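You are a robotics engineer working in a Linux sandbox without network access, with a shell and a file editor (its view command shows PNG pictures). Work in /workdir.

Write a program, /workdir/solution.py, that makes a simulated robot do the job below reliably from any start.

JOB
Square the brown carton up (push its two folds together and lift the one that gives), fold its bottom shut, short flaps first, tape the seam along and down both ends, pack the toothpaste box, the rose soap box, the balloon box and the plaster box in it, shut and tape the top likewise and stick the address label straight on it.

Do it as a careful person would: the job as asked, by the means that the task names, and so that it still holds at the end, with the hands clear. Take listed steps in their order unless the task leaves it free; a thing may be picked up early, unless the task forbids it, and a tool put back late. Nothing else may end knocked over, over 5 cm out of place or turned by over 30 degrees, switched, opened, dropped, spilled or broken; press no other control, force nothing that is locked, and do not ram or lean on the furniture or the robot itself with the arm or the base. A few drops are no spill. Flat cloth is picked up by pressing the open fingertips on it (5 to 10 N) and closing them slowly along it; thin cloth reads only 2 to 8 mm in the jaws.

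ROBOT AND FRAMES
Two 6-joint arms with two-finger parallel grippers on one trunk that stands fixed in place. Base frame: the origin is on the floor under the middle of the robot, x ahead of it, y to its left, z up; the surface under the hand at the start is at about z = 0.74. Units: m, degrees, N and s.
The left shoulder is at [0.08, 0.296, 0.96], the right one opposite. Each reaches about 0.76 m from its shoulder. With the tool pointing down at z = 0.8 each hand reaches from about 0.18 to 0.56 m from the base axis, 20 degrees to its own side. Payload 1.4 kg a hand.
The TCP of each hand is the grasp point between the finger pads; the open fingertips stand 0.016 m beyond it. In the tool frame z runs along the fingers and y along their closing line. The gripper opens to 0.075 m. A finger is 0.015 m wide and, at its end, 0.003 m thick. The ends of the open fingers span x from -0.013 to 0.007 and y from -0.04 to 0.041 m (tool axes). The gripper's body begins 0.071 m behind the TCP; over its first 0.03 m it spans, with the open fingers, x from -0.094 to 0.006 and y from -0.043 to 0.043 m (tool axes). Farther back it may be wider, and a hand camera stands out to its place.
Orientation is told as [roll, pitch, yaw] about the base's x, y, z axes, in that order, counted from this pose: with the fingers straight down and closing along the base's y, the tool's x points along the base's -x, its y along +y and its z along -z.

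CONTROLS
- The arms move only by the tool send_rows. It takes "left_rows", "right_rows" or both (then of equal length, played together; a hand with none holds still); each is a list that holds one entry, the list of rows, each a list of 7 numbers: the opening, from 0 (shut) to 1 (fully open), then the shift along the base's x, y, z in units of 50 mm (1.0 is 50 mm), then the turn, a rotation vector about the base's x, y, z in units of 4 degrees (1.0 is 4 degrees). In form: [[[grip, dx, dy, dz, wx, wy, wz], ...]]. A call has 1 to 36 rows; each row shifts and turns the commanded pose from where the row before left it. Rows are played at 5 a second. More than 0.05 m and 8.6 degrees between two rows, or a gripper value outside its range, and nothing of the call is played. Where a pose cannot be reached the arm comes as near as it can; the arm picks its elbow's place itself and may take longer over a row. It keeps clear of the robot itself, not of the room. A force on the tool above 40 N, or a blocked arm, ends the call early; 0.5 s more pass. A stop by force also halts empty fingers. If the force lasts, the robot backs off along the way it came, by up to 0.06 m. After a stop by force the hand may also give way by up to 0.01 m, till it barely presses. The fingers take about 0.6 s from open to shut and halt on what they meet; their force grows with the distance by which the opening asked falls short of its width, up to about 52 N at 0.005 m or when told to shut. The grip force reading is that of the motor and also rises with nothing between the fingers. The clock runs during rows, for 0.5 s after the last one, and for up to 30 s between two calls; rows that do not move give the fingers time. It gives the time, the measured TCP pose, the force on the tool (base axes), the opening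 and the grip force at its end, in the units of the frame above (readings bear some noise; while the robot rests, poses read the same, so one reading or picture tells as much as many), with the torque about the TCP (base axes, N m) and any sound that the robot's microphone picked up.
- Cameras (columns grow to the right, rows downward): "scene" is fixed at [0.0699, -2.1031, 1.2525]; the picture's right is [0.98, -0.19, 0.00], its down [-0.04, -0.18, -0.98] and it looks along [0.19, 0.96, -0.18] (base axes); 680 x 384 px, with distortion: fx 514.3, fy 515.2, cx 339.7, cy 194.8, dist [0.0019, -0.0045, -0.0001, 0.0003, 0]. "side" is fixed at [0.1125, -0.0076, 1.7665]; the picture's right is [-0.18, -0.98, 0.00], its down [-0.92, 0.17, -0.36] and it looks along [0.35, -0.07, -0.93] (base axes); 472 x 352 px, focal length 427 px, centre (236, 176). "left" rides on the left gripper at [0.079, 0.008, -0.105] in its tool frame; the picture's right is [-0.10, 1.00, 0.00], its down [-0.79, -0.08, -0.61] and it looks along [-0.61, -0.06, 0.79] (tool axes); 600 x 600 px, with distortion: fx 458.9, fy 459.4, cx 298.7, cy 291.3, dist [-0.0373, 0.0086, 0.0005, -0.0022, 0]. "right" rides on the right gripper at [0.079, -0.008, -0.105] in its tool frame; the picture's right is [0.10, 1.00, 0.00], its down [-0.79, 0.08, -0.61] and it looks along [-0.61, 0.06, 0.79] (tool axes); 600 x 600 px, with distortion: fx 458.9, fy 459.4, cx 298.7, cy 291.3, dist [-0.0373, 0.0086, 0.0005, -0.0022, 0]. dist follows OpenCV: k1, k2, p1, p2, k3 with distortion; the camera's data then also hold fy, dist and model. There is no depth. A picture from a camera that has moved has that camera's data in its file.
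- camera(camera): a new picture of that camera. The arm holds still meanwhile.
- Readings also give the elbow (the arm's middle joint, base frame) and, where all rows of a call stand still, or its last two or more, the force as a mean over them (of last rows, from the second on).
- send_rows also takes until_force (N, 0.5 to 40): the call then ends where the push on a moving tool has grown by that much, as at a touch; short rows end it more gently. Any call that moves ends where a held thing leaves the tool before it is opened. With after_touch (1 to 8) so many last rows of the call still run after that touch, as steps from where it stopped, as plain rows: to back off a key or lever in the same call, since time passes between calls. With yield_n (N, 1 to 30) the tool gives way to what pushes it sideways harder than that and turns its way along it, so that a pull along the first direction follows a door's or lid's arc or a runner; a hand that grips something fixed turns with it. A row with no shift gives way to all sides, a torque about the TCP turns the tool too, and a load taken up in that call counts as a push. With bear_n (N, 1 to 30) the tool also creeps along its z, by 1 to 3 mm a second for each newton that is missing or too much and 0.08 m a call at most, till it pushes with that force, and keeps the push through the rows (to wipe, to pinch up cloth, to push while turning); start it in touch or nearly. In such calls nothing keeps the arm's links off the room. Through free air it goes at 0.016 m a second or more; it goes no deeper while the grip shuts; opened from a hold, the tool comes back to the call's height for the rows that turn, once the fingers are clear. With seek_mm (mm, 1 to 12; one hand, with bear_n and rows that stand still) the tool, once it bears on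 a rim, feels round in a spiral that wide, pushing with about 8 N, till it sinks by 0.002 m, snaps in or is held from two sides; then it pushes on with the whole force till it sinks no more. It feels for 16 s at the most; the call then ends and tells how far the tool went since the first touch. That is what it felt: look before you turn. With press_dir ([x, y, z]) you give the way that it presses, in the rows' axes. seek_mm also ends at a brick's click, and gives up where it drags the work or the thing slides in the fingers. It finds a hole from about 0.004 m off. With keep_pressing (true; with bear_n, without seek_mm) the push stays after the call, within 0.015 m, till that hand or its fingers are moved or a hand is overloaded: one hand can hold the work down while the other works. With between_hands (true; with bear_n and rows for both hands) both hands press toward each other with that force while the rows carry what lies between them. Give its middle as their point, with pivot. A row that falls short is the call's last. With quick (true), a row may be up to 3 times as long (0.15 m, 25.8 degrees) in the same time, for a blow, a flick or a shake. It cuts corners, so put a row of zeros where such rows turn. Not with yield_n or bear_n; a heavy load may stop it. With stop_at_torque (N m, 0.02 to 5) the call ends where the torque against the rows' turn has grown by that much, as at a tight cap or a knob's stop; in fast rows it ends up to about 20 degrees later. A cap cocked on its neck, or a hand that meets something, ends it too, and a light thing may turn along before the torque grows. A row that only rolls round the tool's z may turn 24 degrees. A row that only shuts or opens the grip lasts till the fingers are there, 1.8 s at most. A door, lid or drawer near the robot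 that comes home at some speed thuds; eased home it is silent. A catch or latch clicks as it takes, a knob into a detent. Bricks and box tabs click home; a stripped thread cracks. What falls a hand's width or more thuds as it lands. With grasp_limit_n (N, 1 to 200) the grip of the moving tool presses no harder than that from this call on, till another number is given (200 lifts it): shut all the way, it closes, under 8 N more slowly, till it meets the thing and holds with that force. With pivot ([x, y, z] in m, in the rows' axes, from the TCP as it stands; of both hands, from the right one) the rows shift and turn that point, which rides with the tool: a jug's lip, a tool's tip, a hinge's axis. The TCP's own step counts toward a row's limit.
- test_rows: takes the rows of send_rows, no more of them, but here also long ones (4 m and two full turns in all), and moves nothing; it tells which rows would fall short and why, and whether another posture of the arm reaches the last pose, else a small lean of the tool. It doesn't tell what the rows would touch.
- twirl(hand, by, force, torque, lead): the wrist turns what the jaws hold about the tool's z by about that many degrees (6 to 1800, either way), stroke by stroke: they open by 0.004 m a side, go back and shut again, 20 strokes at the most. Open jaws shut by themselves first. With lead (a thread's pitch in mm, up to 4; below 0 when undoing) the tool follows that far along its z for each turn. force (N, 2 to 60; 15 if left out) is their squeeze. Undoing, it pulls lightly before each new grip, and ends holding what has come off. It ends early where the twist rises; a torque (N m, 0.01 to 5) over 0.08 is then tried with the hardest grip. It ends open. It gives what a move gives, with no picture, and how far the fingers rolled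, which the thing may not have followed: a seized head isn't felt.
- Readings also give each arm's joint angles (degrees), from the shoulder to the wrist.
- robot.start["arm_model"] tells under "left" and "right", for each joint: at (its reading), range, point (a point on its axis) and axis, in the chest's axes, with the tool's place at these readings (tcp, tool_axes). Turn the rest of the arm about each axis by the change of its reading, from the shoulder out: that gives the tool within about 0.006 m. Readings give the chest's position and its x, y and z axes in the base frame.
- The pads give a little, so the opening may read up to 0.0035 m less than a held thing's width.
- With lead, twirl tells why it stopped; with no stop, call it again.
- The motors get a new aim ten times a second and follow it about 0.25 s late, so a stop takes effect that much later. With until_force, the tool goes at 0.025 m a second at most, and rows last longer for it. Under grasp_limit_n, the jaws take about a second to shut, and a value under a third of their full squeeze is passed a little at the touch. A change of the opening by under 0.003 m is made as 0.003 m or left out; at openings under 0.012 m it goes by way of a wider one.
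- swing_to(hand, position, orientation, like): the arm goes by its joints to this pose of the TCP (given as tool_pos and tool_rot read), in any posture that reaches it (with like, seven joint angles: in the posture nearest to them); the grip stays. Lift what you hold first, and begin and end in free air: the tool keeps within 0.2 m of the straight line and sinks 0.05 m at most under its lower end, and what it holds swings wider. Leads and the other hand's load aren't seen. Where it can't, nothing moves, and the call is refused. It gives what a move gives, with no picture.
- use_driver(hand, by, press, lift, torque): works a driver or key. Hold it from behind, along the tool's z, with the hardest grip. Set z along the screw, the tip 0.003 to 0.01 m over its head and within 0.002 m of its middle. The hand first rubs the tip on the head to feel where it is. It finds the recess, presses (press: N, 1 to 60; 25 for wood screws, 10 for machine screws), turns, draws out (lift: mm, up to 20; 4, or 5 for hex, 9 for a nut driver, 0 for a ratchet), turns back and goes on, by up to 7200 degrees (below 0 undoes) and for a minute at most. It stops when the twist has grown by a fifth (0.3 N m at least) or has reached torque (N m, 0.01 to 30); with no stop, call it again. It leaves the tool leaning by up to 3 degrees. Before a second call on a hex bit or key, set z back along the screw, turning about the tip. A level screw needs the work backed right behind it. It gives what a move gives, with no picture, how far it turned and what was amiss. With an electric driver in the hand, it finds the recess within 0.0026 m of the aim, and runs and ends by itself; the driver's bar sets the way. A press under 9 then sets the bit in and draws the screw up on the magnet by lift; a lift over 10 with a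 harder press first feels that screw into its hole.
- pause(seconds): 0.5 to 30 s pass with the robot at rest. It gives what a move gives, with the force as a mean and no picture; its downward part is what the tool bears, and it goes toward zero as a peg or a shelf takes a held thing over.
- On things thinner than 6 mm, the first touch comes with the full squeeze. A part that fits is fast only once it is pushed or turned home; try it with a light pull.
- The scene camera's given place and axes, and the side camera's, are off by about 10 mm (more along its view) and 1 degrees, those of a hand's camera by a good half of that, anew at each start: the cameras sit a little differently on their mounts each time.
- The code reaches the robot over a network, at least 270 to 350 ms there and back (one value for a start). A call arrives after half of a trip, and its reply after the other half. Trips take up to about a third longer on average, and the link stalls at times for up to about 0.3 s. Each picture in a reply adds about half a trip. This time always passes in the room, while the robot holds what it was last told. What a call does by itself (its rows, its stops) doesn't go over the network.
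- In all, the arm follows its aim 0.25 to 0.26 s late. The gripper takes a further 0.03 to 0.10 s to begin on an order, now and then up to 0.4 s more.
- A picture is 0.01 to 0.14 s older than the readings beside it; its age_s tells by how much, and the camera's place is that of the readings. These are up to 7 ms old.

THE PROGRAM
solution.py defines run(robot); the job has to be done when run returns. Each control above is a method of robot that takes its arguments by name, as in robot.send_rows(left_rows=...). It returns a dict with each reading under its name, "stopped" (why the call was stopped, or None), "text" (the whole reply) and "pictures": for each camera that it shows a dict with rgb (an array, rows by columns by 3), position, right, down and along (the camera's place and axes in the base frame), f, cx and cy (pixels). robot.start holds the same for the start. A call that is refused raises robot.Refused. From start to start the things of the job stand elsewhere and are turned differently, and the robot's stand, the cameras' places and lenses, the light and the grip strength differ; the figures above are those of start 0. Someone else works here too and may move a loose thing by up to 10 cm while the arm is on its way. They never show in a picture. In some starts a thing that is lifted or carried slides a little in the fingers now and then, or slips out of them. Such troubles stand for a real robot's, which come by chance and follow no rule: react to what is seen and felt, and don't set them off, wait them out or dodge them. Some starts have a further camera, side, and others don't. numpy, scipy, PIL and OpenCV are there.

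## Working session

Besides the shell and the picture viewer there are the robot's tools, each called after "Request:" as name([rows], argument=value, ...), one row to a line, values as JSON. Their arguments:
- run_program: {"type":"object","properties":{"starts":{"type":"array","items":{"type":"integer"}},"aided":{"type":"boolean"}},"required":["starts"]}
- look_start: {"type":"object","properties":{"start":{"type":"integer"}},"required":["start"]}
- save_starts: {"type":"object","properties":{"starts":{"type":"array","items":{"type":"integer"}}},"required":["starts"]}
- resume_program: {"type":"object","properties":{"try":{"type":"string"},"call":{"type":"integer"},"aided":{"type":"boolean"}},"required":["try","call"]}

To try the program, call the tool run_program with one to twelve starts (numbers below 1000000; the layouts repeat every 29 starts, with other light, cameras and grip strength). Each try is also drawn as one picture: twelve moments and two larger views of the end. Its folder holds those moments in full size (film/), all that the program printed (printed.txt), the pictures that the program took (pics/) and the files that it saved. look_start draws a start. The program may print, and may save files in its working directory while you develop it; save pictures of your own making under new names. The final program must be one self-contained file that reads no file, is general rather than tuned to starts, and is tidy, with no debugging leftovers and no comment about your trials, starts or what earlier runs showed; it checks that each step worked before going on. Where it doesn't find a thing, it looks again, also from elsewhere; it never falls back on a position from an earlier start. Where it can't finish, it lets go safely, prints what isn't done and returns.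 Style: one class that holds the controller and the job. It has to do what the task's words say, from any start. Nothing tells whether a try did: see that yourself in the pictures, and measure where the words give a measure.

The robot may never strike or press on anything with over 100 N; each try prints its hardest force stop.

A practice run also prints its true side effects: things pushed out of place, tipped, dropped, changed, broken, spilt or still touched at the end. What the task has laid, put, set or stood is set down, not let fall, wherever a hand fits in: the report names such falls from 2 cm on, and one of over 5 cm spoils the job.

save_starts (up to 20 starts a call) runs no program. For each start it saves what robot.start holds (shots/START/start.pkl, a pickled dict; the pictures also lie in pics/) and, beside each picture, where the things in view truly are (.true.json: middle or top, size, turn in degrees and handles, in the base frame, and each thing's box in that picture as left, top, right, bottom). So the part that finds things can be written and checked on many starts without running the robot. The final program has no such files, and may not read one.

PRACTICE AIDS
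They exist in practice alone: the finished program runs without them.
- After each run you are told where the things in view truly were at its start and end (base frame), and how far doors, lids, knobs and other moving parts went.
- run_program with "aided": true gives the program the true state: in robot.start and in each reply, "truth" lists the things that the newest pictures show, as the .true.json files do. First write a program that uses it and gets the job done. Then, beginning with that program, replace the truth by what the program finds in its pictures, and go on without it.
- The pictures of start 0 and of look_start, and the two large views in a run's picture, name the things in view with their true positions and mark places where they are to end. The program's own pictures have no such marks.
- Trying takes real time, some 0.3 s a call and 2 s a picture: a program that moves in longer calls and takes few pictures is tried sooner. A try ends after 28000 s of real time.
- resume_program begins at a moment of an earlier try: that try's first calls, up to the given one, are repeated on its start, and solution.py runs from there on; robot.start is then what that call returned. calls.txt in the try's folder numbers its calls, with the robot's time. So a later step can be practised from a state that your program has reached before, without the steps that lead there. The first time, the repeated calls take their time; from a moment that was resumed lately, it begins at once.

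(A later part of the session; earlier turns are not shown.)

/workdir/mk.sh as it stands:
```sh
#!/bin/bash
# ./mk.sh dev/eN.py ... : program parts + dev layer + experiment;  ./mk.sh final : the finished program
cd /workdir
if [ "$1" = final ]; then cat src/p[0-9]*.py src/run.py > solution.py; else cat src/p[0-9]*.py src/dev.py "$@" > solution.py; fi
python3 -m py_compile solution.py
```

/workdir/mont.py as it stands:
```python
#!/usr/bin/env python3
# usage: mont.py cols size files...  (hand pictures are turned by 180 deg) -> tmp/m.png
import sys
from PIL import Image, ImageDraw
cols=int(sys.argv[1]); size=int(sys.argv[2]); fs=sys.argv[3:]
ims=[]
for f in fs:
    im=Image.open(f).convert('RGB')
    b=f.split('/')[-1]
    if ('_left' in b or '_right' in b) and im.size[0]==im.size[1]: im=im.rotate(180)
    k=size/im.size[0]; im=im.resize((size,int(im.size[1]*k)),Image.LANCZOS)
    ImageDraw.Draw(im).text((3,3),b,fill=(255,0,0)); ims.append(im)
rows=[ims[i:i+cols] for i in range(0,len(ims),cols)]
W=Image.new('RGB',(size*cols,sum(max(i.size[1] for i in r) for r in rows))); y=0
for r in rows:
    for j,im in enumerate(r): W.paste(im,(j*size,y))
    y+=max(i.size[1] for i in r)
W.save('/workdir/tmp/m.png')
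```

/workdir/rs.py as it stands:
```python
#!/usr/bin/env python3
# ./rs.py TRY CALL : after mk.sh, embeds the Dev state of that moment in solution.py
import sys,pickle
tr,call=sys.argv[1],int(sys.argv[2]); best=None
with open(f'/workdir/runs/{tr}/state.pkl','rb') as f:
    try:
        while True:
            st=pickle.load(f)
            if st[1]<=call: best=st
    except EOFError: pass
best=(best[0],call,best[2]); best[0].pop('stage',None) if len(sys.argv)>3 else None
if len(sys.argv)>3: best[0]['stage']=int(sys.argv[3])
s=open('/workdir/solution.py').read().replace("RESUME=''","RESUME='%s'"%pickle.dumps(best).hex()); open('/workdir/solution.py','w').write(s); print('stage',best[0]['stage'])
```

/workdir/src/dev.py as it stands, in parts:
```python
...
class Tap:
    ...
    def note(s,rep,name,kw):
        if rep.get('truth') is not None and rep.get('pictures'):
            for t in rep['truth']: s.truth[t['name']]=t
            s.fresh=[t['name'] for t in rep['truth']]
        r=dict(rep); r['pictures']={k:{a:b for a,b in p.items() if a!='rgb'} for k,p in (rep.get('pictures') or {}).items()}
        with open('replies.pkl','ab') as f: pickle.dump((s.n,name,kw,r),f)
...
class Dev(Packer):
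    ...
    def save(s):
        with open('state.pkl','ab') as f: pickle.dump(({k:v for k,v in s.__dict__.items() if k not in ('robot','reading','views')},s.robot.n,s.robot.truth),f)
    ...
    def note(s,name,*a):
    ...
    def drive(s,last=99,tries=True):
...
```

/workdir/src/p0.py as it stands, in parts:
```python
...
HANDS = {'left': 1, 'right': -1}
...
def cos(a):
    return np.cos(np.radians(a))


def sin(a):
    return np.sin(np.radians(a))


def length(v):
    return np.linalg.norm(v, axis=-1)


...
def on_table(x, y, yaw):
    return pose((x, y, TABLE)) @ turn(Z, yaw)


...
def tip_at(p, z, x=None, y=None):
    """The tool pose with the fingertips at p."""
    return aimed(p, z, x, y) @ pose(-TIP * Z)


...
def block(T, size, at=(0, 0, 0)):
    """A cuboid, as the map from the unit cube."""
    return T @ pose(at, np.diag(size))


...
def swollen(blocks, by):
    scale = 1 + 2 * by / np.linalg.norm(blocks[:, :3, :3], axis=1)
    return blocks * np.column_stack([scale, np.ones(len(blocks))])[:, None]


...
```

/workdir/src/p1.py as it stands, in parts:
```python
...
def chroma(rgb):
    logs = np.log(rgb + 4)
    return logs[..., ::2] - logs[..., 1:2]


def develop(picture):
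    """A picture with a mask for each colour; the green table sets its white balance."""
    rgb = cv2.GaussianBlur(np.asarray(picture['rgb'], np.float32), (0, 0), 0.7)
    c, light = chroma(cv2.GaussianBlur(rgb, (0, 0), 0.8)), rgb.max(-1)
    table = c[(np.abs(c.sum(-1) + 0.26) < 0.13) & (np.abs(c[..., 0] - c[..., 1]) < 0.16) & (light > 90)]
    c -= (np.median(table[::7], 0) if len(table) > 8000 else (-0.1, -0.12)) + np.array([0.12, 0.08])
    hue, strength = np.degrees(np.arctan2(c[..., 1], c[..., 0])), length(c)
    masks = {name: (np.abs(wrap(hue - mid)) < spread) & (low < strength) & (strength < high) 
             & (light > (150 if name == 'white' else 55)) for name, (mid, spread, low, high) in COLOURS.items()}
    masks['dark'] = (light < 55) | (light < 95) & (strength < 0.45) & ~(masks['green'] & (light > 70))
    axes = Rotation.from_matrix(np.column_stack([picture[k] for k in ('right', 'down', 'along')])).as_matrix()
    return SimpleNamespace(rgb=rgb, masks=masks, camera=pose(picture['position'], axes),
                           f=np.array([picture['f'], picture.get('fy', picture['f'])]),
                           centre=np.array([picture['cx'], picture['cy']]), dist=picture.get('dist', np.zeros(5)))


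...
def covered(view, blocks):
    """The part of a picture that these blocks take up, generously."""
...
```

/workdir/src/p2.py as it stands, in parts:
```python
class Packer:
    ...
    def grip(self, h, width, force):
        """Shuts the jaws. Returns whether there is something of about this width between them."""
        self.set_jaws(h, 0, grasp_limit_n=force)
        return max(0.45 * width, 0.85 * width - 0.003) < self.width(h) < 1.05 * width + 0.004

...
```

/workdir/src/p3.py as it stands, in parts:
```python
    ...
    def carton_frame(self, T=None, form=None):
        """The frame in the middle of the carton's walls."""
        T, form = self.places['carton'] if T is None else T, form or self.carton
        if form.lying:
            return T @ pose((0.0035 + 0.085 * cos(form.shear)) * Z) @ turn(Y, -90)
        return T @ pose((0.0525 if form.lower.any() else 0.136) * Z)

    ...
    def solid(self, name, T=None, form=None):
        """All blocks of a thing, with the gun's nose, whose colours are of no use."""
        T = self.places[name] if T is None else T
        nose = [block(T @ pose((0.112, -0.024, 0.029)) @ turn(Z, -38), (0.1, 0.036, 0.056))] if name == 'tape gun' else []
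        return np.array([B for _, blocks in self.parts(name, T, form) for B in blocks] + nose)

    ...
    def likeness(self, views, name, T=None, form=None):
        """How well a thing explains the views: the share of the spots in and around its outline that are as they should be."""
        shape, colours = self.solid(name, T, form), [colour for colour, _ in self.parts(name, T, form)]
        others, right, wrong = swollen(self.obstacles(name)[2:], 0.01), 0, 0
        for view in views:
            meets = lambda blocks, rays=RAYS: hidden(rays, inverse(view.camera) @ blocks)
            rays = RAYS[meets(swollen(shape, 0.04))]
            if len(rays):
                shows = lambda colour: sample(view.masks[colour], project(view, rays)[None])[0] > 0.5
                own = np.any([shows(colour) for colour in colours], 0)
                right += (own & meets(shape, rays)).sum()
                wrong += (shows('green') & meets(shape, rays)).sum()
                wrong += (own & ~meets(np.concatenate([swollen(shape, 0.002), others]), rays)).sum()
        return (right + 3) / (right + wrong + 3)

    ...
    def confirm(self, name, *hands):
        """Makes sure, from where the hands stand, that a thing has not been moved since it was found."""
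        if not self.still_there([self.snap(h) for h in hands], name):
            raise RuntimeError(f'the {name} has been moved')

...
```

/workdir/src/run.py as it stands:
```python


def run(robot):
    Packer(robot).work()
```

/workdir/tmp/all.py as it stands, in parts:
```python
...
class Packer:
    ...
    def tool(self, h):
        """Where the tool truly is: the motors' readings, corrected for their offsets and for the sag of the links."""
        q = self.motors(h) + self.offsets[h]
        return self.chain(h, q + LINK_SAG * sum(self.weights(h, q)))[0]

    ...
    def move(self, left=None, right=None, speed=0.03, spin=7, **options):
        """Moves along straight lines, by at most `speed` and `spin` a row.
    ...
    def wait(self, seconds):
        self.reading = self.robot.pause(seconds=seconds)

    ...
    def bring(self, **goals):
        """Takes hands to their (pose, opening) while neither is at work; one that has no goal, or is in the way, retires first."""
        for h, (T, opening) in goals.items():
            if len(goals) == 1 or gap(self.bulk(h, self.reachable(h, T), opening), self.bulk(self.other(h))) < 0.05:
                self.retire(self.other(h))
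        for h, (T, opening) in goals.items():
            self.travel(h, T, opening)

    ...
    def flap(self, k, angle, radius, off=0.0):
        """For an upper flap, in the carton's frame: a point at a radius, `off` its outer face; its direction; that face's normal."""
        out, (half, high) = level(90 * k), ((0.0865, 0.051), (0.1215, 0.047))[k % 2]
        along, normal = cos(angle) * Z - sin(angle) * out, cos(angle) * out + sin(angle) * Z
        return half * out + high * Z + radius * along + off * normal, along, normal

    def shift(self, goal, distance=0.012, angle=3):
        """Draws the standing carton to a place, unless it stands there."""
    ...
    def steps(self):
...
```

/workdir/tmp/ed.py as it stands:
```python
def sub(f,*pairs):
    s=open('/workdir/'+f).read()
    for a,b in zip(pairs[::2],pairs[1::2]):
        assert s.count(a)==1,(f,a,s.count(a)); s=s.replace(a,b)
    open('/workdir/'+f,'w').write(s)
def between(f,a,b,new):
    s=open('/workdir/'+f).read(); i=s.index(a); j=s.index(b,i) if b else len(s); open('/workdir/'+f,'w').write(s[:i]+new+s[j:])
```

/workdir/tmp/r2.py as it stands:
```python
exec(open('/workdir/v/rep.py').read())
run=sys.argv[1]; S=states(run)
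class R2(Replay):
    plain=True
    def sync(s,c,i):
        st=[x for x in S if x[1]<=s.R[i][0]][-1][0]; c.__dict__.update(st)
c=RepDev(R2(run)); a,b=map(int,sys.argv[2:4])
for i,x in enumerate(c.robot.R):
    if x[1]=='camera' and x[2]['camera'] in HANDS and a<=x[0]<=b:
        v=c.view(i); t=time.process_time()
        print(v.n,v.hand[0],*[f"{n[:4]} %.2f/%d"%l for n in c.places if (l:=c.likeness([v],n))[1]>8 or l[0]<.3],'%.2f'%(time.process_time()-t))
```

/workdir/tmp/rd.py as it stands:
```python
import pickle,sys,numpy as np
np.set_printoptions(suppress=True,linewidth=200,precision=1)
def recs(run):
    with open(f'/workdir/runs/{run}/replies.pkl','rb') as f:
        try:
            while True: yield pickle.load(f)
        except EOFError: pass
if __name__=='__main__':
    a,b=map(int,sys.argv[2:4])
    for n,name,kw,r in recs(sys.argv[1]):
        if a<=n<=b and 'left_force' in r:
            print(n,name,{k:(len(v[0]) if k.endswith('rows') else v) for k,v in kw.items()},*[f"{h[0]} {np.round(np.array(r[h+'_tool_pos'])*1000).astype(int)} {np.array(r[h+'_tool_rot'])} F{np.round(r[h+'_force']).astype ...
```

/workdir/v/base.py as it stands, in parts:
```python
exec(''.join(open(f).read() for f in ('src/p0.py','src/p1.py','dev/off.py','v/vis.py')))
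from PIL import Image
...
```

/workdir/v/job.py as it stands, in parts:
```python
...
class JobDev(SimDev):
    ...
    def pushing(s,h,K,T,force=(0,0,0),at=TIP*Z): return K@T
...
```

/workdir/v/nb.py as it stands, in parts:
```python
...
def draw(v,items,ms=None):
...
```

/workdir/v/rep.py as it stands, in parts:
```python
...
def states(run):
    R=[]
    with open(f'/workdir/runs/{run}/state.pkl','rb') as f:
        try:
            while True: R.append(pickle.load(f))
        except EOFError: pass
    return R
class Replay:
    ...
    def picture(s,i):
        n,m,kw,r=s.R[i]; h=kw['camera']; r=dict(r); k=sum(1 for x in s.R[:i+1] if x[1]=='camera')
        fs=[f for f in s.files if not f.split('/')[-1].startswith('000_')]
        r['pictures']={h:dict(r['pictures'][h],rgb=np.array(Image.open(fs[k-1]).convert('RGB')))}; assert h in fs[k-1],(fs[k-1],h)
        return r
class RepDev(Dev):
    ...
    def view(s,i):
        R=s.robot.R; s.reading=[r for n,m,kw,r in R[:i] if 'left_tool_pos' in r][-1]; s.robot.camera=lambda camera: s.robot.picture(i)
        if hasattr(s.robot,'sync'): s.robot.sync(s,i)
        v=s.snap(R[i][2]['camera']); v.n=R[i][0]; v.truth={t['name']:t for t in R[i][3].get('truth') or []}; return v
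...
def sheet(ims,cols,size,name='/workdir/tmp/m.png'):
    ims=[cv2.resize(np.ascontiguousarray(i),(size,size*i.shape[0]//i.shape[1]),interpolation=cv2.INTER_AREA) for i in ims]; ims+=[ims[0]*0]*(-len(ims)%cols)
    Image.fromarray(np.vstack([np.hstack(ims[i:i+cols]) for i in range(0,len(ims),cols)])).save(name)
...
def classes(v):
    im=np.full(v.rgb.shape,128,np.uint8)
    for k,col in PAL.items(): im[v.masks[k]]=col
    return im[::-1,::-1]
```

```bash
cd /workdir && cat > dev/f5.py <<'EOF'
def creep(c):
    c.shift(c.bench); K=c.carton_frame(); self=c
    def short(h, angle, push=4, lean=None, lift=0.0):
        tip, _, normal = self.flap(2 - HANDS[h], angle, np.interp(angle, (-25, 0, 90), (0.065, 0.06, 0.052)), 0.005)
        out, lean = HANDS[h] * Y, lean or np.interp(angle, (0, 60, 90, 135), (45, 42, 36, 28))
        T = tip_at(tip + (0.03, 0, lift), 0.3 * X - sin(lean) * out - cos(lean) * Z, x=out)
        return self.pushing(h, K, T, -normal * np.interp(angle, (-5, 10), (0, push)))
    self.bring(**{h: (short(h, -25, lift=0.06), 0) for h in HANDS})
    self.confirm('carton', *HANDS)
    self.move(**{h: [short(h, a) for a in (-20, 0, 20, 40)] for h in HANDS}, speed=0.012, spin=5)
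    for hold in (0,3,8,20):
        self.move(**{h: [short(h, a) for a in (60, 80, 100, 115, 130)] for h in HANDS}, speed=0.012, spin=5)
        if hold: c.wait(hold)
        self.note('at', f'shorts {hold}', 'flap')
        self.move(**{h: [short(h, a,p) for a,p in ((115,2),(100,1),(75,0),(40,0))] for h in HANDS}, speed=0.015, spin=6)
        self.note('at', 'rest', 'flap')
    c.wait(10); self.note('at', 'rest', 'flap')
def run(robot):
    c=Dev(robot); S=c.steps(); c.steps=lambda: S[:4]+[('creep',lambda: creep(c))]; 
    c.save=lambda: (c.__dict__.pop('steps',0),c.__dict__.pop('save',0),Dev.save(c))
    c.drive(tries=False)
EOF
cat > /workdir/lg.sh <<'EOF'
#!/bin/bash
# ./lg.sh RUN... : the log without tracebacks
for r in "$@"; do echo "--- $r"; grep -v "^  File\|^    [a-z~^]\|^     *[~^]\|^$\|Traceback\|During" /workdir/runs/$r/log.txt | cut -c1-${W:-190}; done
EOF
chmod +x lg.sh; ./mk.sh dev/f5.py
```

```text
(no output)
```

Request:
run_program(starts=[3,26], aided=true)

```text
start 3: the program ran to its end; ended at 329 s after 136 calls; force stops 0; side effects: none; picture: runs/069_start3/film.png
truly, at the start (base frame, m): toothpaste box middle [0.31, 0.191, 0.756], turned 104.0 degrees; brown carton inside top [0.405, -0.005, 0.828], turned -90.0 degrees; rose soap box middle [0.419, 0.245, 0.755], turned 168.0 degrees; balloon box middle [0.351, 0.367, 0.758], turned 138.0 degrees; plaster box middle [0.335, -0.37, 0.753], turned -93.0 degrees; address label middle [0.535, 0.24, 0.815], turned -90.0 degrees; blue tape gun middle [0.484, -0.441, 0.769], turned 10.0 degrees; brown carton right bottom flap middle [0.36, -0.21, 0.745], turned to -0.0 degrees (shut 90.0, open 0.0); brown carton back bottom flap middle [0.356, -0.175, 0.752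], turned to 0.0 degrees (shut 90.0, open 0.0); brown carton right wall middle [0.45, -0.21, 0.745], turned to 2.0 degrees (shut 90.0, open 0.0); brown carton back wall middle [0.45, -0.175, 0.752], turned to 178.0 degrees (shut 90.0, open 0.0); brown carton right top flap middle [0.54, -0.21, 0.745], turned to -0.0 degrees (shut 90.0, open 0.0); brown carton back top flap middle [0.544, -0.175, 0.752], turned to 0.0 degrees (shut 90.0, open 0.0)
truly, at the end (base frame, m): brown carton middle [0.449, -0.127, 0.742], turned -90.0 degrees; toothpaste box middle [0.444, 0.4, 0.756], turned -60.0 degrees; rose soap box middle [0.543, 0.399, 0.755], turned 121.0 degrees; balloon box middle [0.351, 0.367, 0.758], turned 138.0 degrees; plaster box middle [0.442, -0.573, 0.753], turned -150.0 degrees; address label middle [0.535, 0.24, 0.815], turned -90.0 degrees; brown carton back bottom flap middle [0.355, -0.124, 0.915], turned to 0.4 degrees (shut 90.0, open 0.0); brown carton left bottom flap middle [0.36, -0.004, 0.829], turned to 0.3 degrees (shut 90.0, open 0.0); brown carton back wall middle [0.449, -0.124, 0.915], turned to 89.1 degrees (shut 90.0, open 0.0); brown carton front bottom flap middle [0.355, -0.127, 0.742], turned to 0.1 degrees (shut 90.0, open 0.0); brown carton left wall middle [0.45, -0.004, 0.829], turned to 90.9 degrees (shut 90.0, open 0.0); brown carton right bottom flap middle [0.358, -0.247, 0.829], turned to -0.1 degrees (shut 90.0, open 0.0); brown carton right wall middle [0.448, -0.248, 0.829], turned to 90.9 degrees (shut 90.0, open 0.0); brown carton back top flap middle [0.543, -0.125, 0.915], turned to 0.0 degrees (shut 90.0, open 0.0); brown carton left top flap middle [0.54, -0.004, 0.829], turned to -0.0 degrees (shut 90.0, open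 0.0); blue tape gun middle [0.333, -0.52, 0.769], turned 40.0 degrees
truly, parts that move: brown carton right bottom flap turns from 90 (shut) to 0 (open) degrees: -0 at the start, -0.1 to -0 on the way, -0.1 at the end; brown carton back bottom flap turns from 90 (shut) to 0 (open) degrees: 0 at the start, 0 to 0.4 on the way, 0.4 at the end; brown carton right wall turns from 90 (shut) to 0 (open) degrees: 2 at the start, 2 to 135 on the way, 90.9 at the end; brown carton back wall turns from 90 (shut) to 0 (open) degrees: 178 at the start, 45 to 178 on the way, 89.1 at the end; brown carton right top flap turns from 90 (shut) to 0 (open) degrees: -0 at the start, -0 to -0 on the way, -0 at the end; brown carton back top flap turns from 90 (shut) to 0 (open) degrees: 0 at the start, 0 to 0 on the way, 0 at the end; brown carton left wall turns from 90 (shut) to 0 (open) degrees: 2 at the start, 2 to 135 on the way, 90.9 at the end; brown carton front top flap turns from 90 (shut) to 0 (open) degrees: 0 at the start, 0 to 0.1 on the way, 0.1 at the end
crash in stand it on end #134

start 26: the program ran to its end; ended at 288 s after 120 calls; force stops 0; side effects: none; picture: runs/069_start26/film.png
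truly, at the start (base frame, m): brown carton middle [0.52, -0.018, 0.742], turned -97.0 degrees; toothpaste box middle [0.38, 0.24, 0.756], turned -87.0 degrees; brown carton inside top [0.476, -0.012, 0.828], turned -97.0 degrees; rose soap box middle [0.459, 0.203, 0.755], turned 80.0 degrees; balloon box middle [0.52, 0.356, 0.758], turned 16.0 degrees; plaster box middle [0.385, -0.37, 0.753], turned -93.0 degrees; address label middle [0.585, 0.24, 0.815], turned -90.0 degrees; brown carton back bottom flap middle [0.406, -0.175, 0.752], turned to 0.0 degrees (shut 90.0, open 0.0); brown carton front bottom flap middle [0.427, -0.006, 0.742], turned to 0.0 degrees (shut 90.0, open 0.0); brown carton left bottom flap middle [0.435, 0.028, 0.749], turned to 0.0 degrees (shut 90.0, open 0.0); brown carton right bottom flap middle [0.406, -0.21, 0.745], turned to -0.0 degrees (shut 90.0, open 0.0); brown carton back wall middle [0.499, -0.186, 0.752], turned to 178.0 degrees (shut 90.0, open 0.0); brown carton left wall middle [0.524, 0.017, 0.749], turned to 2.0 degrees (shut 90.0, open 0.0); brown carton right wall middle [0.495, -0.221, 0.745], turned to 2.0 degrees (shut 90.0, open 0.0); brown carton back top flap middle [0.592, -0.198, 0.752], turned to 0.0 degrees (shut 90.0, open 0.0); brown carton front top flap middle [0.613, -0.029, 0.742], turned to 0.0 degrees (shut 90.0, open 0.0)
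truly, at the end (base frame, m): toothpaste box middle [0.351, 0.324, 0.756], turned 90.0 degrees; rose soap box middle [0.426, 0.423, 0.755], turned -60.0 degrees; balloon box middle [0.52, 0.356, 0.758], turned 16.0 degrees; plaster box middle [0.385, -0.37, 0.753], turned -93.0 degrees; address label middle [0.585, 0.24, 0.815], turned -90.0 degrees; brown carton back bottom flap middle [0.361, -0.125, 0.915], turned to 0.4 degrees (shut 90.0, open 0.0); brown carton left bottom flap middle [0.366, -0.005, 0.829], turned to 0.3 degrees (shut 90.0, open 0.0); brown carton back wall middle [0.455, -0.126, 0.915], turned to 89.0 degrees (shut 90.0, open 0.0); brown carton front bottom flap middle [0.361, -0.128, 0.742], turned to 0.1 degrees (shut 90.0, open 0.0); brown carton left wall middle [0.456, -0.006, 0.829], turned to 91.0 degrees (shut 90.0, open 0.0); brown carton right bottom flap middle [0.364, -0.248, 0.829], turned to -0.1 degrees (shut 90.0, open 0.0); brown carton right wall middle [0.454, -0.249, 0.829], turned to 91.0 degrees (shut 90.0, open 0.0); brown carton back top flap middle [0.549, -0.127, 0.915], turned to 0.0 degrees (shut 90.0, open 0.0); brown carton left top flap middle [0.546, -0.007, 0.829], turned to -0.0 degrees (shut 90.0, open 0.0); brown carton right top flap middle [0.544, -0.25, 0.829], turned to -0.0 degrees (shut 90.0, open 0.0); blue tape gun middle [0.359, -0.581, 0.769], turned 39.0 degrees
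truly, parts that move: brown carton back bottom flap turns from 90 (shut) to 0 (open) degrees: 0 at the start, 0 to 0.4 on the way, 0.4 at the end; brown carton front bottom flap turns from 90 (shut) to 0 (open) degrees: 0 at the start, 0 to 0.1 on the way, 0.1 at the end; brown carton left bottom flap turns from 90 (shut) to 0 (open) degrees: 0 at the start, 0 to 0.3 on the way, 0.3 at the end; brown carton right bottom flap turns from 90 (shut) to 0 (open) degrees: -0 at the start, -0.1 to -0 on the way, -0.1 at the end; brown carton back wall turns from 90 (shut) to 0 (open) degrees: 178 at the start, 45 to 178 on the way, 89 at the end; brown carton left wall turns from 90 (shut) to 0 (open) degrees: 2 at the start, 2 to 135 on the way, 91 at the end; brown carton right wall turns from 90 (shut) to 0 (open) degrees: 2 at the start, 2 to 135 on the way, 91 at the end; brown carton back top flap turns from 90 (shut) to 0 (open) degrees: 0 at the start, 0 to 0 on the way, 0 at the end
crash in stand it on end #118
```

```bash
cd /workdir && ./lg.sh 069_start3 069_start26 | grep -v "^   #[0-9]* tape"; python3 tmp/rd.py 069_start3 128 134
```

```text
--- 069_start3
== 0 find the things #0 t0
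  cal 2861 [array([-0.2,  0.1,  0.3, -1.2, -0.1,  1.6]), array([ 0.4, -0.4, -0.4, -3.6,  1.1,  2.3])]
   [ 270  800 -700  500] cart tape toot rose ball plas labe
== 1 make room #30 t75
   #74 confirm tape gun 0.92 41 [-1 -2] 0.6
== 2 square the carton up #84 t210
   #88 carton [457 -90] 0 err ? sd 0.3 0.1 n 358 ev 1.00
     form 88 [0 0 0 0] bbf:0 fbf:0 ftf:0 lbf:0 ltf:0 rbf:-0
   #100 carton [ 452 -130] -0 err [ 8 -1]-0.1 sd 0.2 0.1 n 430 ev 1.00
     form 88 [0 0 0 0] bbf:0 fbf:-0 ftf:0 lbf:0 ltf:0 rbf:-0 rw:2
   #104 carton [ 450 -131] -1 err [ 6 -2]-0.9 sd 0.5 0.3 n 75 ev 1.00
   #104 confirm carton 1.00 75 [-2 -1] -0.8
   #110 closed in l tip[440  86 741] F[-1 14 14] w0 r tip[ 442 -322  744] F[-1 -5  0] w0 
   #111 squeezed l tip[440  81 743] F[ 1 29 16] w0 r tip[ 440 -317  744] F[  0 -20   0] w0 
   #112 rise l tip[440  86 742] F[-1 11 10] w0 r tip[ 442 -292  839] F[-2 -3  0] w0 rw:36
   #119 over l tip[443 114 901] F[-1  0  0] w0 r tip[ 442 -146  849] F[-2 -2  3] w0 rw:135
   #126 carton [ 455 -127] -0 err [ 6 -1]0.2 sd 0.5 0.1 n 366 ev 1.00
     form -1 [-1 -1  1  0] bbf:0 btf:0 fbf:0 lbf:0 rbf:-0 rtf:-0 rw:91
== 3 stand it on end #126 t305
   #130 carton [ 455 -126] -0 err [6 0]0.1 sd 0.3 0.2 n 360 ev 1.00
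     form -1 [ 0  1 -1 -1] bbf:0 btf:0 fbf:0 lbf:0 rbf:-0 rtf:-0 rw:91
   #134 carton [ 457 -128] 0 err [ 8 -2]0.9 sd 11.3 0.8 n 31 ev 0.54
   #134 confirm carton 0.50 0 [ 2 -2] 0.8
RuntimeError: the carton has been moved
ValueError: the carton has been moved
crash in stand it on end #134
--- 069_start26
== 0 find the things #0 t0
  cal 3768 [array([-0.4,  0.6,  0.1,  0.5,  0. , -0.2]), array([-0. ,  0.9, -0.1, -2.5, -1.1, -0.4])]
   [ 300  800 -690  510] cart tape labe toot rose ball plas
== 1 make room #28 t62
   #59 confirm tape gun 0.96 37 [-1 -1] 0.4
== 2 square the carton up #69 t168
   #73 carton [ 511 -100] -6 err [1 2]0.6 sd 0.2 0.1 n 473 ev 1.00
     form 88 [0 0 0 0] bbf:0 fbf:0 lbf:0 rbf:-0 rtf:-0 rw:2
   #85 carton [454 -89] -0 err [1 2]0.4 sd 0.4 0.1 n 336 ev 1.00
     form 88 [0 0 0 0] bbf:0 fbf:0 lbf:0 ltf:0 rbf:-0 rw:2
   #89 carton [451 -88] -1 err [-2  3]-1.0 sd 0.8 0.3 n 56 ev 1.00
   #89 confirm carton 1.00 56 [-3  1] -1.4
   #95 closed in l tip[441 120 742] F[-2  9  6] w0 r tip[ 442 -289  744] F[ 2 -7 -1] w0 
   #96 squeezed l tip[440 114 742] F[-3 26  8] w0 r tip[ 442 -283  744] F[ -2 -24   0] w0 
   #97 rise l tip[441 121 742] F[1 7 6] w0 r tip[ 444 -258  838] F[ 0 -7  2] w0 rw:36
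   #104 over l tip[445 117 902] F[0 1 0] w0 r tip[ 442 -147  847] F[-1 -2  3] w0 rw:135
   #111 carton [ 458 -127] -0 err [3 1]0.3 sd 0.3 0.1 n 430 ev 1.00
     form -1 [ 0  0 -5  0] bbf:0 btf:0 lbf:0 rbf:-0 rtf:-0 rw:91
== 3 stand it on end #111 t268
   #115 carton [ 458 -126] 0 err [3 2]0.5 sd 0.3 0.2 n 357 ev 1.00
     form -2 [ 1  2 -6  1] bbf:0 btf:0 fbf:0 lbf:0 ltf:-0 rbf:-0 rw:91
   #118 carton [ 454 -129] 1 err [-1 -2]1.4 sd 14.4 1.2 n 24 ev 0.60
   #118 confirm carton 0.57 0 [-4 -4] 0.9
RuntimeError: the carton has been moved
ValueError: the carton has been moved
crash in stand it on end #118
129 send_rows {'left_rows': 5} l [ 357   55 1125] [-31.3  44.9  53.4] F[-1  0 -1] w75 r [ 351 -266 1034] [-6.1 -6.4 65.2] F[-1 -1  0] w75 
131 send_rows {'right_rows': 13} l [ 357   55 1125] [-31.3  44.9  53.3] F[-1  0 -1] w75 r [ 315 -419 1049] [ -0.7 -41.4 -22.1] F[1 0 0] w75 
132 send_rows {'left_rows': 36} l [ 254 -151 1187] [117.  -42.3 167.2] F[ 0  0 -1] w45 r [ 315 -419 1049] [ -0.7 -41.3 -22.1] F[ 1  0 -1] w75 
133 send_rows {'left_rows': 16} l [290 -82 917] [  77.2  -20.1 -148.3] F[0 0 1] w45 r [ 315 -419 1049] [ -0.7 -41.3 -22.1] F[0 0 1] w75 
```

```bash
cd /workdir && cat > v/see.py <<'EOF'
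# python3 v/see.py RUN n... : hand pictures of those calls, with the belief drawn in and the colour classes
exec(open('/workdir/v/rep.py').read())
def load(run):
    S=states(run)
    class R2(Replay):
        plain=True
        def sync(s,c,i): c.__dict__.update([x for x in S if x[1]<=s.R[i][0]][-1][0])
    return RepDev(R2(run))
if __name__=='__main__':
    c=load(sys.argv[1]); ims=[]; ns=[int(a) for a in sys.argv[2:] if a.isdigit()]; cl='c' in sys.argv
    for i,x in enumerate(c.robot.R):
        if x[1]=='camera' and x[0] in ns:
            if x[2]['camera'] in HANDS:
                v=c.view(i); items=[c.solid(n) for n in c.places]+[c.solid(k.name,c.tool(h)@k.pose) for h,k in c.held.items() if k and k.name!='label']
                ims+=[draw(v,items)]+[classes(v)]*cl
            else:
                im=c.robot.picture(i)['pictures'][x[2]['camera']]['rgb']; s=max(im.shape); ims.append(np.pad(im,((0,s-im.shape[0]),(0,s-im.shape[1]),(0,0))))
    sheet(ims,min(len(ims),4 if len(ims)!=6 else 3),500 if len(ims)<4 else 380)
EOF
python3 v/see.py 069_start3 134 c
```

```text
(no output)
```

View /workdir/tmp/m.png

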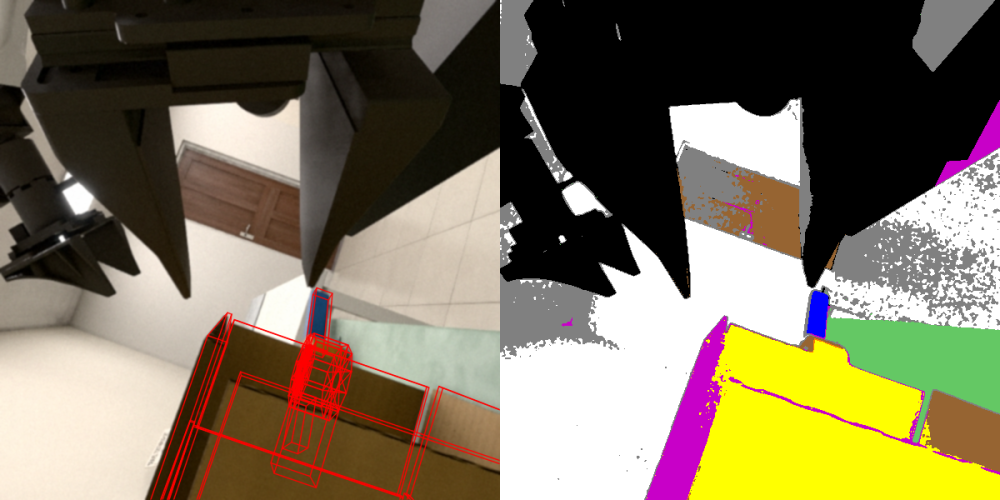

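```bash
cd /workdir && cat > tmp/r3.py <<'EOF'
exec(open('/workdir/v/see.py').read().rsplit("if __name__",1)[0])
def stats(v,m):
    c=chroma(cv2.GaussianBlur(v.rgb,(0,0),.8))[m]; L=v.rgb.max(-1)[m]
    g=chroma(v.rgb)[v.masks['green']]; c=c-(np.median(g,0) if len(g)>8000 else (-.1,-.12))-np.array([.12,.08])
    P=lambda a: np.round(np.percentile(a,(5,50,95)),2)
    return m.sum(),P(np.degrees(np.arctan2(c[:,1],c[:,0]))),P(length(c)),P(L)
for run,ns in (('069_start3',(134,130,128,126,43,31)),('069_start26',(118,115,113,111))):
    c=load(run)
    for i,x in enumerate(c.robot.R):
        if x[1]=='camera' and x[0] in ns and x[2]['camera'] in HANDS:
            v=c.view(i)
            for n in ('carton','balloon box'):
                if n in c.places:
                    cov=cv2.erode(np.uint8(covered(v,c.solid(n))),np.ones((15,15)))>0
                    for k in ('yellow','brown'):
                        if (cov&v.masks[k]).sum()>300: print(v.n,n,k,*stats(v,cov&v.masks[k]))
EOF
python3 tmp/r3.py
```

```text
126 carton yellow 17836 [-77.1 -75.1 -71.8] [0.8 1.  1.2] [ 72.6  93.8 100.4]
126 carton brown 53185 [-71.5 -60.3 -58.9] [0.4 0.4 0.8] [ 93.4 184.7 200.5]
128 carton yellow 1315 [-72.1 -70.8 -70.1] [0.8 0.9 1.1] [65.3 74.3 84. ]
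128 carton brown 100636 [-66.2 -60.4 -58.5] [0.4 0.5 0.6] [116.9 161.1 183.4]
130 carton yellow 7255 [-75.  -73.7 -71.1] [0.8 0.9 0.9] [ 88.   95.6 100.6]
130 carton brown 69378 [-72.6 -59.1 -57.7] [0.4 0.4 0.8] [ 96.7 183.2 195.4]
134 carton yellow 47478 [-78.3 -75.7 -74.1] [0.9 1.  1.5] [61.6 92.4 97.9]
134 carton brown 7934 [-73.9 -66.5 -63.5] [0.3 0.5 0.9] [ 72.5 128.2 164.7]
111 carton yellow 22465 [-76.5 -74.4 -70.7] [0.9 1.1 1.4] [57.4 72.  80.2]
111 carton brown 51480 [-72.9 -58.1 -56.3] [0.4 0.5 1.1] [ 64.5 149.7 163.8]
113 carton yellow 3413 [-74.5 -71.7 -70.1] [0.7 1.  1.2] [ 61.1  75.3 107.4]
113 carton brown 73087 [-69.6 -59.5 -57.9] [0.4 0.4 0.7] [ 86.6 164.3 181.8]
113 balloon box yellow 386 [-84.7 -82.  -76.5] [0.5 1.  1.7] [114.7 140.7 220.7]
115 carton yellow 13266 [-75.8 -74.5 -70.5] [0.9 1.1 1.1] [63.  75.6 81.4]
115 carton brown 81425 [-70.4 -57.5 -56.3] [0.4 0.4 0.9] [ 75.7 160.9 168.2]
118 carton yellow 43171 [-76.7 -74.9 -73.5] [1.  1.1 1.6] [58.6 78.7 82.1]
118 carton brown 8714 [-74.  -73.3 -61.2] [0.4 1.  1.1] [ 68.6  80.5 131.5]
```

```bash
cd /workdir && cat > tmp/e.py <<'EOF'
exec(open('/workdir/tmp/ed.py').read())
sub('src/p1.py',"    masks['dark'] = ","    shade = (np.abs(hue + 72) < 8) & (strength > 0.5) & (55 < light) & (light < 110)\n    masks.update(brown=masks['brown'] | shade, yellow=masks['yellow'] & ~shade)\n    masks['dark'] = ","(strength < high) \n","(strength < high)\n")
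sub('src/p3.py',"                wrong += (own & ~meets(np.concatenate([swollen(shape, 0.002), others]), rays)).sum()",
"                wrong += (own & meets(top, rays) & ~meets(np.concatenate([swollen(shape, 0.002), others]), rays)).sum()",
"        for view in views:\n            meets =","        top = np.array([block(on_table(self.table.near + 0.35, -0.1, 0), (0.7, 1.2, 0.001))])\n        for view in views:\n            meets =")
EOF
python3 tmp/e.py; sed -i 's/print(v.n,v.hand\[0\],.*/print(v.n,v.hand[0],"%.2f"%c.likeness([v],"carton"),end=" | ")/' tmp/r2.py; python3 tmp/r2.py 067_start3 110 208; echo; python3 tmp/r2.py 069_start3 80 208; echo; python3 tmp/r2.py 069_start26 70 208; ./mk.sh dev/f5.py; ./rs.py 069_start3 130 3
```

```text
116 r 0.96 | 118 l 1.00 | 120 r 0.99 | 122 l 1.00 | 133 r 0.70 | 135 l 0.75 | 138 l 0.82 | 145 r 0.73 | 147 l 0.87 | 149 r 0.63 | 152 r 0.94 | 159 r 0.72 | 161 l 0.92 | 163 r 0.71 | 166 l 0.84 | 173 r 0.81 | 175 l 0.81 | 177 r 0.84 | 180 l 0.97 | 181 r 0.90 | 202 r 0.74 | 204 l 0.75 | 206 r 0.69 | 208 l 0.72 | 
86 r 1.00 | 88 l 1.00 | 98 r 0.99 | 100 l 0.99 | 103 l 1.00 | 104 r 0.99 | 124 r 0.88 | 126 l 1.00 | 128 r 1.00 | 130 l 1.00 | 134 l 0.98 | 
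71 r 1.00 | 73 l 1.00 | 83 r 0.98 | 85 l 0.98 | 88 l 1.00 | 89 r 0.99 | 109 r 0.91 | 111 l 1.00 | 113 r 1.00 | 115 l 1.00 | 118 l 0.99 | stage 3
```

Request:
resume_program(try="069_start3", call=130, aided=true)

```text
start 3: the program ran to its end; ended at 339 s after 12 calls; force stops 0; side effects: sa carton back bottom is still touched; picture: runs/070_start3/film.png
truly, at the start (base frame, m): toothpaste box middle [0.31, 0.191, 0.756], turned 104.0 degrees; brown carton inside top [0.405, -0.005, 0.828], turned -90.0 degrees; rose soap box middle [0.419, 0.245, 0.755], turned 168.0 degrees; balloon box middle [0.351, 0.367, 0.758], turned 138.0 degrees; plaster box middle [0.335, -0.37, 0.753], turned -93.0 degrees; address label middle [0.535, 0.24, 0.815], turned -90.0 degrees; blue tape gun middle [0.484, -0.441, 0.769], turned 10.0 degrees; brown carton right bottom flap middle [0.36, -0.21, 0.745], turned to -0.0 degrees (shut 90.0, open 0.0); brown carton back bottom flap middle [0.356, -0.175, 0.752], turned to 0.0 degrees (shut 90.0, open 0.0); brown carton right wall middle [0.45, -0.21, 0.745], turned to 2.0 degrees (shut 90.0, open 0.0); brown carton back wall middle [0.45, -0.175, 0.752], turned to 178.0 degrees (shut 90.0, open 0.0); brown carton right top flap middle [0.54, -0.21, 0.745], turned to -0.0 degrees (shut 90.0, open 0.0); brown carton back top flap middle [0.544, -0.175, 0.752], turned to 0.0 degrees (shut 90.0, open 0.0)
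truly, at the end (base frame, m): brown carton middle [0.45, -0.127, 0.742], turned -91.0 degrees; toothpaste box middle [0.444, 0.4, 0.756], turned -60.0 degrees; rose soap box middle [0.543, 0.399, 0.755], turned 121.0 degrees; balloon box middle [0.351, 0.367, 0.758], turned 138.0 degrees; plaster box middle [0.442, -0.573, 0.753], turned -150.0 degrees; address label middle [0.535, 0.24, 0.815], turned -90.0 degrees; brown carton back bottom flap middle [0.359, -0.126, 0.923], turned to -8.1 degrees (shut 90.0, open 0.0); brown carton back wall middle [0.452, -0.127, 0.916], turned to 90.1 degrees (shut 90.0, open 0.0); brown carton left bottom flap middle [0.362, -0.005, 0.83], turned to 0.3 degrees (shut 90.0, open 0.0); brown carton left wall middle [0.452, -0.005, 0.829], turned to 89.9 degrees (shut 90.0, open 0.0); brown carton front bottom flap middle [0.356, -0.126, 0.743], turned to 0.1 degrees (shut 90.0, open 0.0); brown carton right bottom flap middle [0.36, -0.248, 0.83], turned to -0.1 degrees (shut 90.0, open 0.0); brown carton back top flap middle [0.546, -0.128, 0.915], turned to 0.0 degrees (shut 90.0, open 0.0); brown carton right wall middle [0.45, -0.249, 0.829], turned to 89.9 degrees (shut 90.0, open 0.0); brown carton left top flap middle [0.542, -0.006, 0.828], turned to -0.0 degrees (shut 90.0, open 0.0); brown carton right top flap middle [0.54, -0.25, 0.828], turned to -0.0 degrees (shut 90.0, open 0.0)
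truly, parts that move: brown carton right bottom flap turns from 90 (shut) to 0 (open) degrees: -0 at the start, -0.1 to -0 on the way, -0.1 at the end; brown carton back bottom flap turns from 90 (shut) to 0 (open) degrees: 0 at the start, -8.1 to 0.4 on the way, -8.1 at the end; brown carton right wall turns from 90 (shut) to 0 (open) degrees: 2 at the start, 2 to 135 on the way, 89.9 at the end; brown carton back wall turns from 90 (shut) to 0 (open) degrees: 178 at the start, 45 to 178 on the way, 90.1 at the end; brown carton right top flap turns from 90 (shut) to 0 (open) degrees: -0 at the start, -0 to -0 on the way, -0 at the end; brown carton back top flap turns from 90 (shut) to 0 (open) degrees: 0 at the start, 0 to 0 on the way, 0 at the end; brown carton left wall turns from 90 (shut) to 0 (open) degrees: 2 at the start, 2 to 135 on the way, 89.9 at the end; brown carton front top flap turns from 90 (shut) to 0 (open) degrees: 0 at the start, 0 to 0.1 on the way, 0.1 at the end
crash in stand it on end #140
```

```bash
cd /workdir && ./lg.sh 070_start3; python3 tmp/rd.py 070_start3 136 141; ls runs/070_start3/pics; ./mont.py 2 680 $(ls runs/070_start3/pics/*scene.png | tail -1) $(ls runs/070_start3/pics/*side.png | tail -1)
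```

```text
--- 070_start3
== 3 stand it on end #130 t311
   #134 carton [ 457 -127] -0 err [ 8 -1]0.1 sd 0.3 0.1 n 383 ev 1.00
     form -1 [-1 -2  3  0] bbf:0 btf:0 fbf:0 lbf:0 ltf:-0 rbf:-0 rw:91
   #138 carton [ 455 -133] 1 err [ 6 -7]1.3 sd 12.0 0.2 n 76 ev 0.99
   #138 confirm carton 0.99 0 [-2 -6] 1.2
RuntimeError: the flap of the lying carton was missed
ValueError: the flap of the lying carton was missed
crash in stand it on end #140
136 send_rows {'left_rows': 36} l [ 321  -88 1051] [  98.   -52.4 -162.6] F[-1  0  2] w47 r [ 315 -420 1050] [ -0.7 -41.4 -22.4] F[0 0 0] w75 
137 send_rows {'left_rows': 10} l [292 -85 920] [  77.9  -19.7 -148.4] F[0 0 1] w47 r [ 315 -419 1050] [ -0.7 -41.4 -22.4] F[0 0 1] w75 
139 send_rows {'left_rows': 3} l [334 -84 919] [  77.9  -20.  -148.3] F[-2  1  1] w47 r [ 315 -419 1049] [ -0.7 -41.4 -22.4] F[0 0 1] w75 
140 send_rows {'left_rows': 2, 'grasp_limit_n': 15} l [336 -87 929] [  79.9  -18.4 -149.4] F[1 1 1] w9 r [ 315 -419 1049] [ -0.7 -41.4 -22.4] F[0 0 0] w75 
162_left.json
162_left.png
165_right.json
165_right.png
167_left.json
167_left.png
172_left.json
172_left.png
175_side.json
175_side.png
176_scene.json
176_scene.png
```

View /workdir/tmp/m.png

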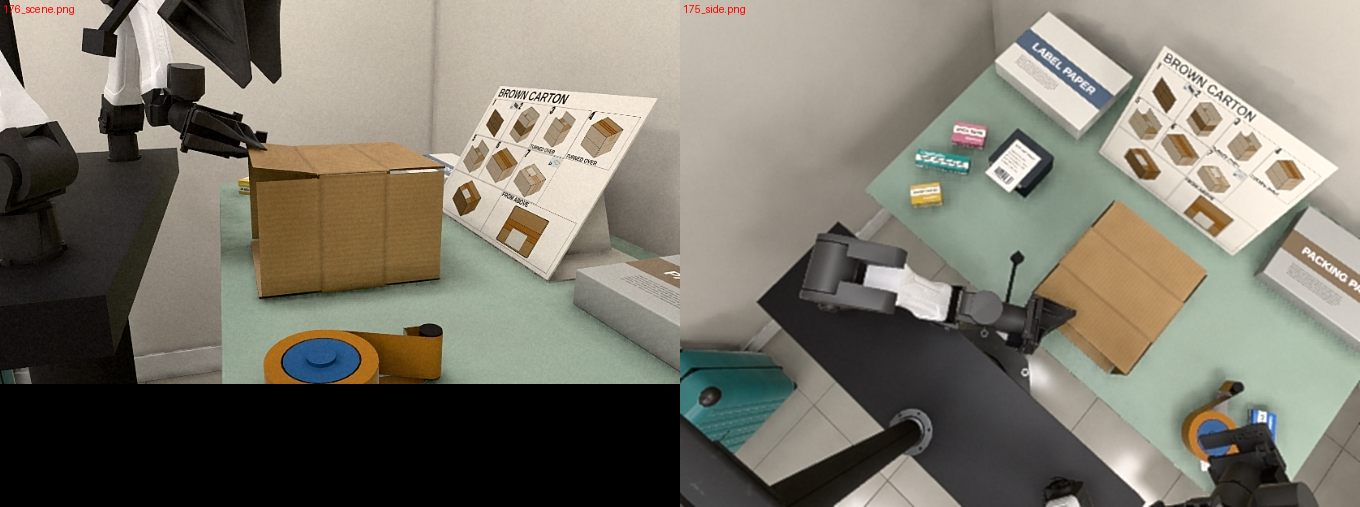

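```bash
cd /workdir && cat > tmp/e.py <<'EOF'
exec(open('/workdir/tmp/ed.py').read())
sub('src/p2.py',"< 1.05 * width + 0.004","< max(1.05 * width + 0.004, 0.015)")
EOF
python3 tmp/e.py;  ./mk.sh dev/f5.py; ./rs.py 069_start3 130 3
```

```text
stage 3
```

Request:
resume_program(try="069_start3", call=130, aided=true)

```text
start 3: the program ran to its end; ended at 438 s after 44 calls; force stops 0; side effects: none; picture: runs/071_start3/film.png
truly, at the start (base frame, m): toothpaste box middle [0.31, 0.191, 0.756], turned 104.0 degrees; brown carton inside top [0.405, -0.005, 0.828], turned -90.0 degrees; rose soap box middle [0.419, 0.245, 0.755], turned 168.0 degrees; balloon box middle [0.351, 0.367, 0.758], turned 138.0 degrees; plaster box middle [0.335, -0.37, 0.753], turned -93.0 degrees; address label middle [0.535, 0.24, 0.815], turned -90.0 degrees; blue tape gun middle [0.484, -0.441, 0.769], turned 10.0 degrees; brown carton right bottom flap middle [0.36, -0.21, 0.745], turned to -0.0 degrees (shut 90.0, open 0.0); brown carton back bottom flap middle [0.356, -0.175, 0.752], turned to 0.0 degrees (shut 90.0, open 0.0); brown carton right wall middle [0.45, -0.21, 0.745], turned to 2.0 degrees (shut 90.0, open 0.0); brown carton back wall middle [0.45, -0.175, 0.752], turned to 178.0 degrees (shut 90.0, open 0.0); brown carton right top flap middle [0.54, -0.21, 0.745], turned to -0.0 degrees (shut 90.0, open 0.0); brown carton back top flap middle [0.544, -0.175, 0.752], turned to 0.0 degrees (shut 90.0, open 0.0)
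truly, at the end (base frame, m): brown carton middle [0.364, -0.117, 0.876], turned -82.0 degrees; toothpaste box middle [0.444, 0.4, 0.756], turned -60.0 degrees; brown carton inside top [0.45, -0.104, 0.921], turned -82.0 degrees; rose soap box middle [0.543, 0.399, 0.755], turned 121.0 degrees; balloon box middle [0.351, 0.367, 0.758], turned 138.0 degrees; plaster box middle [0.442, -0.573, 0.753], turned -150.0 degrees; address label middle [0.535, 0.24, 0.815], turned -90.0 degrees; brown carton right bottom flap middle [0.461, -0.184, 0.93], turned to 80.8 degrees (shut 90.0, open 0.0); brown carton left bottom flap middle [0.438, -0.027, 0.93], turned to 80.6 degrees (shut 90.0, open 0.0); brown carton right wall middle [0.467, -0.226, 0.876], turned to 89.3 degrees (shut 90.0, open 0.0); brown carton left wall middle [0.432, 0.015, 0.876], turned to 89.3 degrees (shut 90.0, open 0.0); brown carton back bottom flap middle [0.537, -0.094, 0.97], turned to -1.5 degrees (shut 90.0, open 0.0); brown carton front bottom flap middle [0.364, -0.117, 0.97], turned to 0.0 degrees (shut 90.0, open 0.0); brown carton back wall middle [0.536, -0.094, 0.876], turned to 90.7 degrees (shut 90.0, open 0.0); brown carton right top flap middle [0.467, -0.226, 0.787], turned to -0.0 degrees (shut 90.0, open 0.0); brown carton back top flap middle [0.535, -0.094, 0.783], turned to 1.7 degrees (shut 90.0, open 0.0)
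truly, parts that move: brown carton right bottom flap turns from 90 (shut) to 0 (open) degrees: -0 at the start, -0.1 to 133.2 on the way, 80.8 at the end; brown carton back bottom flap turns from 90 (shut) to 0 (open) degrees: 0 at the start, -6.7 to 0.4 on the way, -1.5 at the end; brown carton right wall turns from 90 (shut) to 0 (open) degrees: 2 at the start, 2 to 90.9 on the way, 89.3 at the end; brown carton back wall turns from 90 (shut) to 0 (open) degrees: 178 at the start, 89.1 to 178 on the way, 90.7 at the end; brown carton right top flap turns from 90 (shut) to 0 (open) degrees: -0 at the start, -0 to -0 on the way, -0 at the end; brown carton back top flap turns from 90 (shut) to 0 (open) degrees: 0 at the start, 0 to 1.8 on the way, 1.7 at the end; brown carton left bottom flap turns from 90 (shut) to 0 (open) degrees: 0.3 at the start, 0.3 to 132.7 on the way, 80.6 at the end; brown carton left wall turns from 90 (shut) to 0 (open) degrees: 90.9 at the start, 89.3 to 90.9 on the way, 89.3 at the end
done
```

```bash
cd /workdir && ./lg.sh 071_start3
```

```text
--- 071_start3
== 3 stand it on end #130 t311
   #134 carton [ 457 -127] -0 err [ 8 -1]0.2 sd 0.3 0.1 n 398 ev 1.00
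     form -1 [-2  1  1  0] bbf:0 btf:0 fbf:0 lbf:0 ltf:-0 rbf:-0 rtf:-0 rw:91
   #138 carton [ 452 -124] 2 err [3 2]2.5 sd 15.2 0.1 n 34 ev 0.99
   #138 confirm carton 0.99 0 [-5  3] 2.3
   #141 stood l tip[550 -64 986] F[-4  1  0] w3 r tip[ 331 -429 1049] F[ 0  0 -1] w75 bbf:-3 btf:0 fbf:0 i:[ 453 -108  927]y-80tNone lbf:0 ltf:-0 rbf:-0
   !! #143 reach left -12 [ 546  -49 1053] [ 25  60  14  64  41 -30]
== 4 creep #144 t349
   #148 carton [ 457 -105] 8 err [9 1]0.1 sd 0.4 0.1 n 366 ev 1.00
     form 1 [-2 -1  0  0] bbf:-2 btf:0 fbf:0 ftf:1 lbf:0 ltf:-0 rbf:-0 rw:89
   #152 carton [ 457 -105] 8 err [9 1]-0.1 sd 1.2 0.1 n 226 ev 1.00
   #152 confirm carton 1.00 226 [0 0] -0.2
   #154 shorts 0 l tip[477 -24 896] F[ 0 -3  3] w0 r tip[ 499 -181  895] F[1 2 4] w0 bbf:-2 btf:1 fbf:0 lbf:126 rbf:130 rtf:-0
   #156 rest l tip[474 -14 970] F[ 2 -1  1] w0 r tip[ 500 -189  971] F[2 0 1] w0 bbf:-2 btf:1 fbf:0 lbf:67 rbf:69 rtf:-0
   #159 shorts 3 l tip[475 -22 893] F[-1 -1  3] w0 r tip[ 500 -181  895] F[-1  2  2] w0 bbf:-2 btf:1 fbf:0 lbf:130 rbf:130 rtf:-0
   #161 rest l tip[473 -13 968] F[ 2 -2  0] w0 r tip[ 500 -188  969] F[-1  1 -1] w0 bbf:-2 btf:1 fbf:0 lbf:77 rbf:77 rtf:-0
   #164 shorts 8 l tip[475 -20 894] F[ 0 -1  3] w0 r tip[ 498 -183  893] F[1 2 2] w0 bbf:-2 btf:2 fbf:0 lbf:131 rbf:133 rtf:-0
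   #166 rest l tip[474 -12 970] F[ 3 -2  1] w0 r tip[ 500 -188  970] F[-1  1 -1] w0 bbf:-2 btf:2 fbf:0 lbf:80 rbf:81 rtf:-0
   #169 shorts 20 l tip[476 -19 893] F[-1 -2  3] w0 r tip[ 496 -181  892] F[-1  1  2] w0 bbf:-2 btf:2 fbf:0 lbf:133 rbf:133 rtf:-0
   #171 rest l tip[475 -12 971] F[ 0  0 -1] w0 r tip[ 499 -189  970] F[0 0 0] w0 bbf:-2 btf:2 fbf:0 lbf:81 rbf:81 rtf:-0
   #173 rest l tip[475 -12 971] F[ 0  0 -1] w0 r tip[ 499 -189  970] F[0 0 0] w0 bbf:-2 btf:2 fbf:0 lbf:81 rbf:81 rtf:-0
done
```

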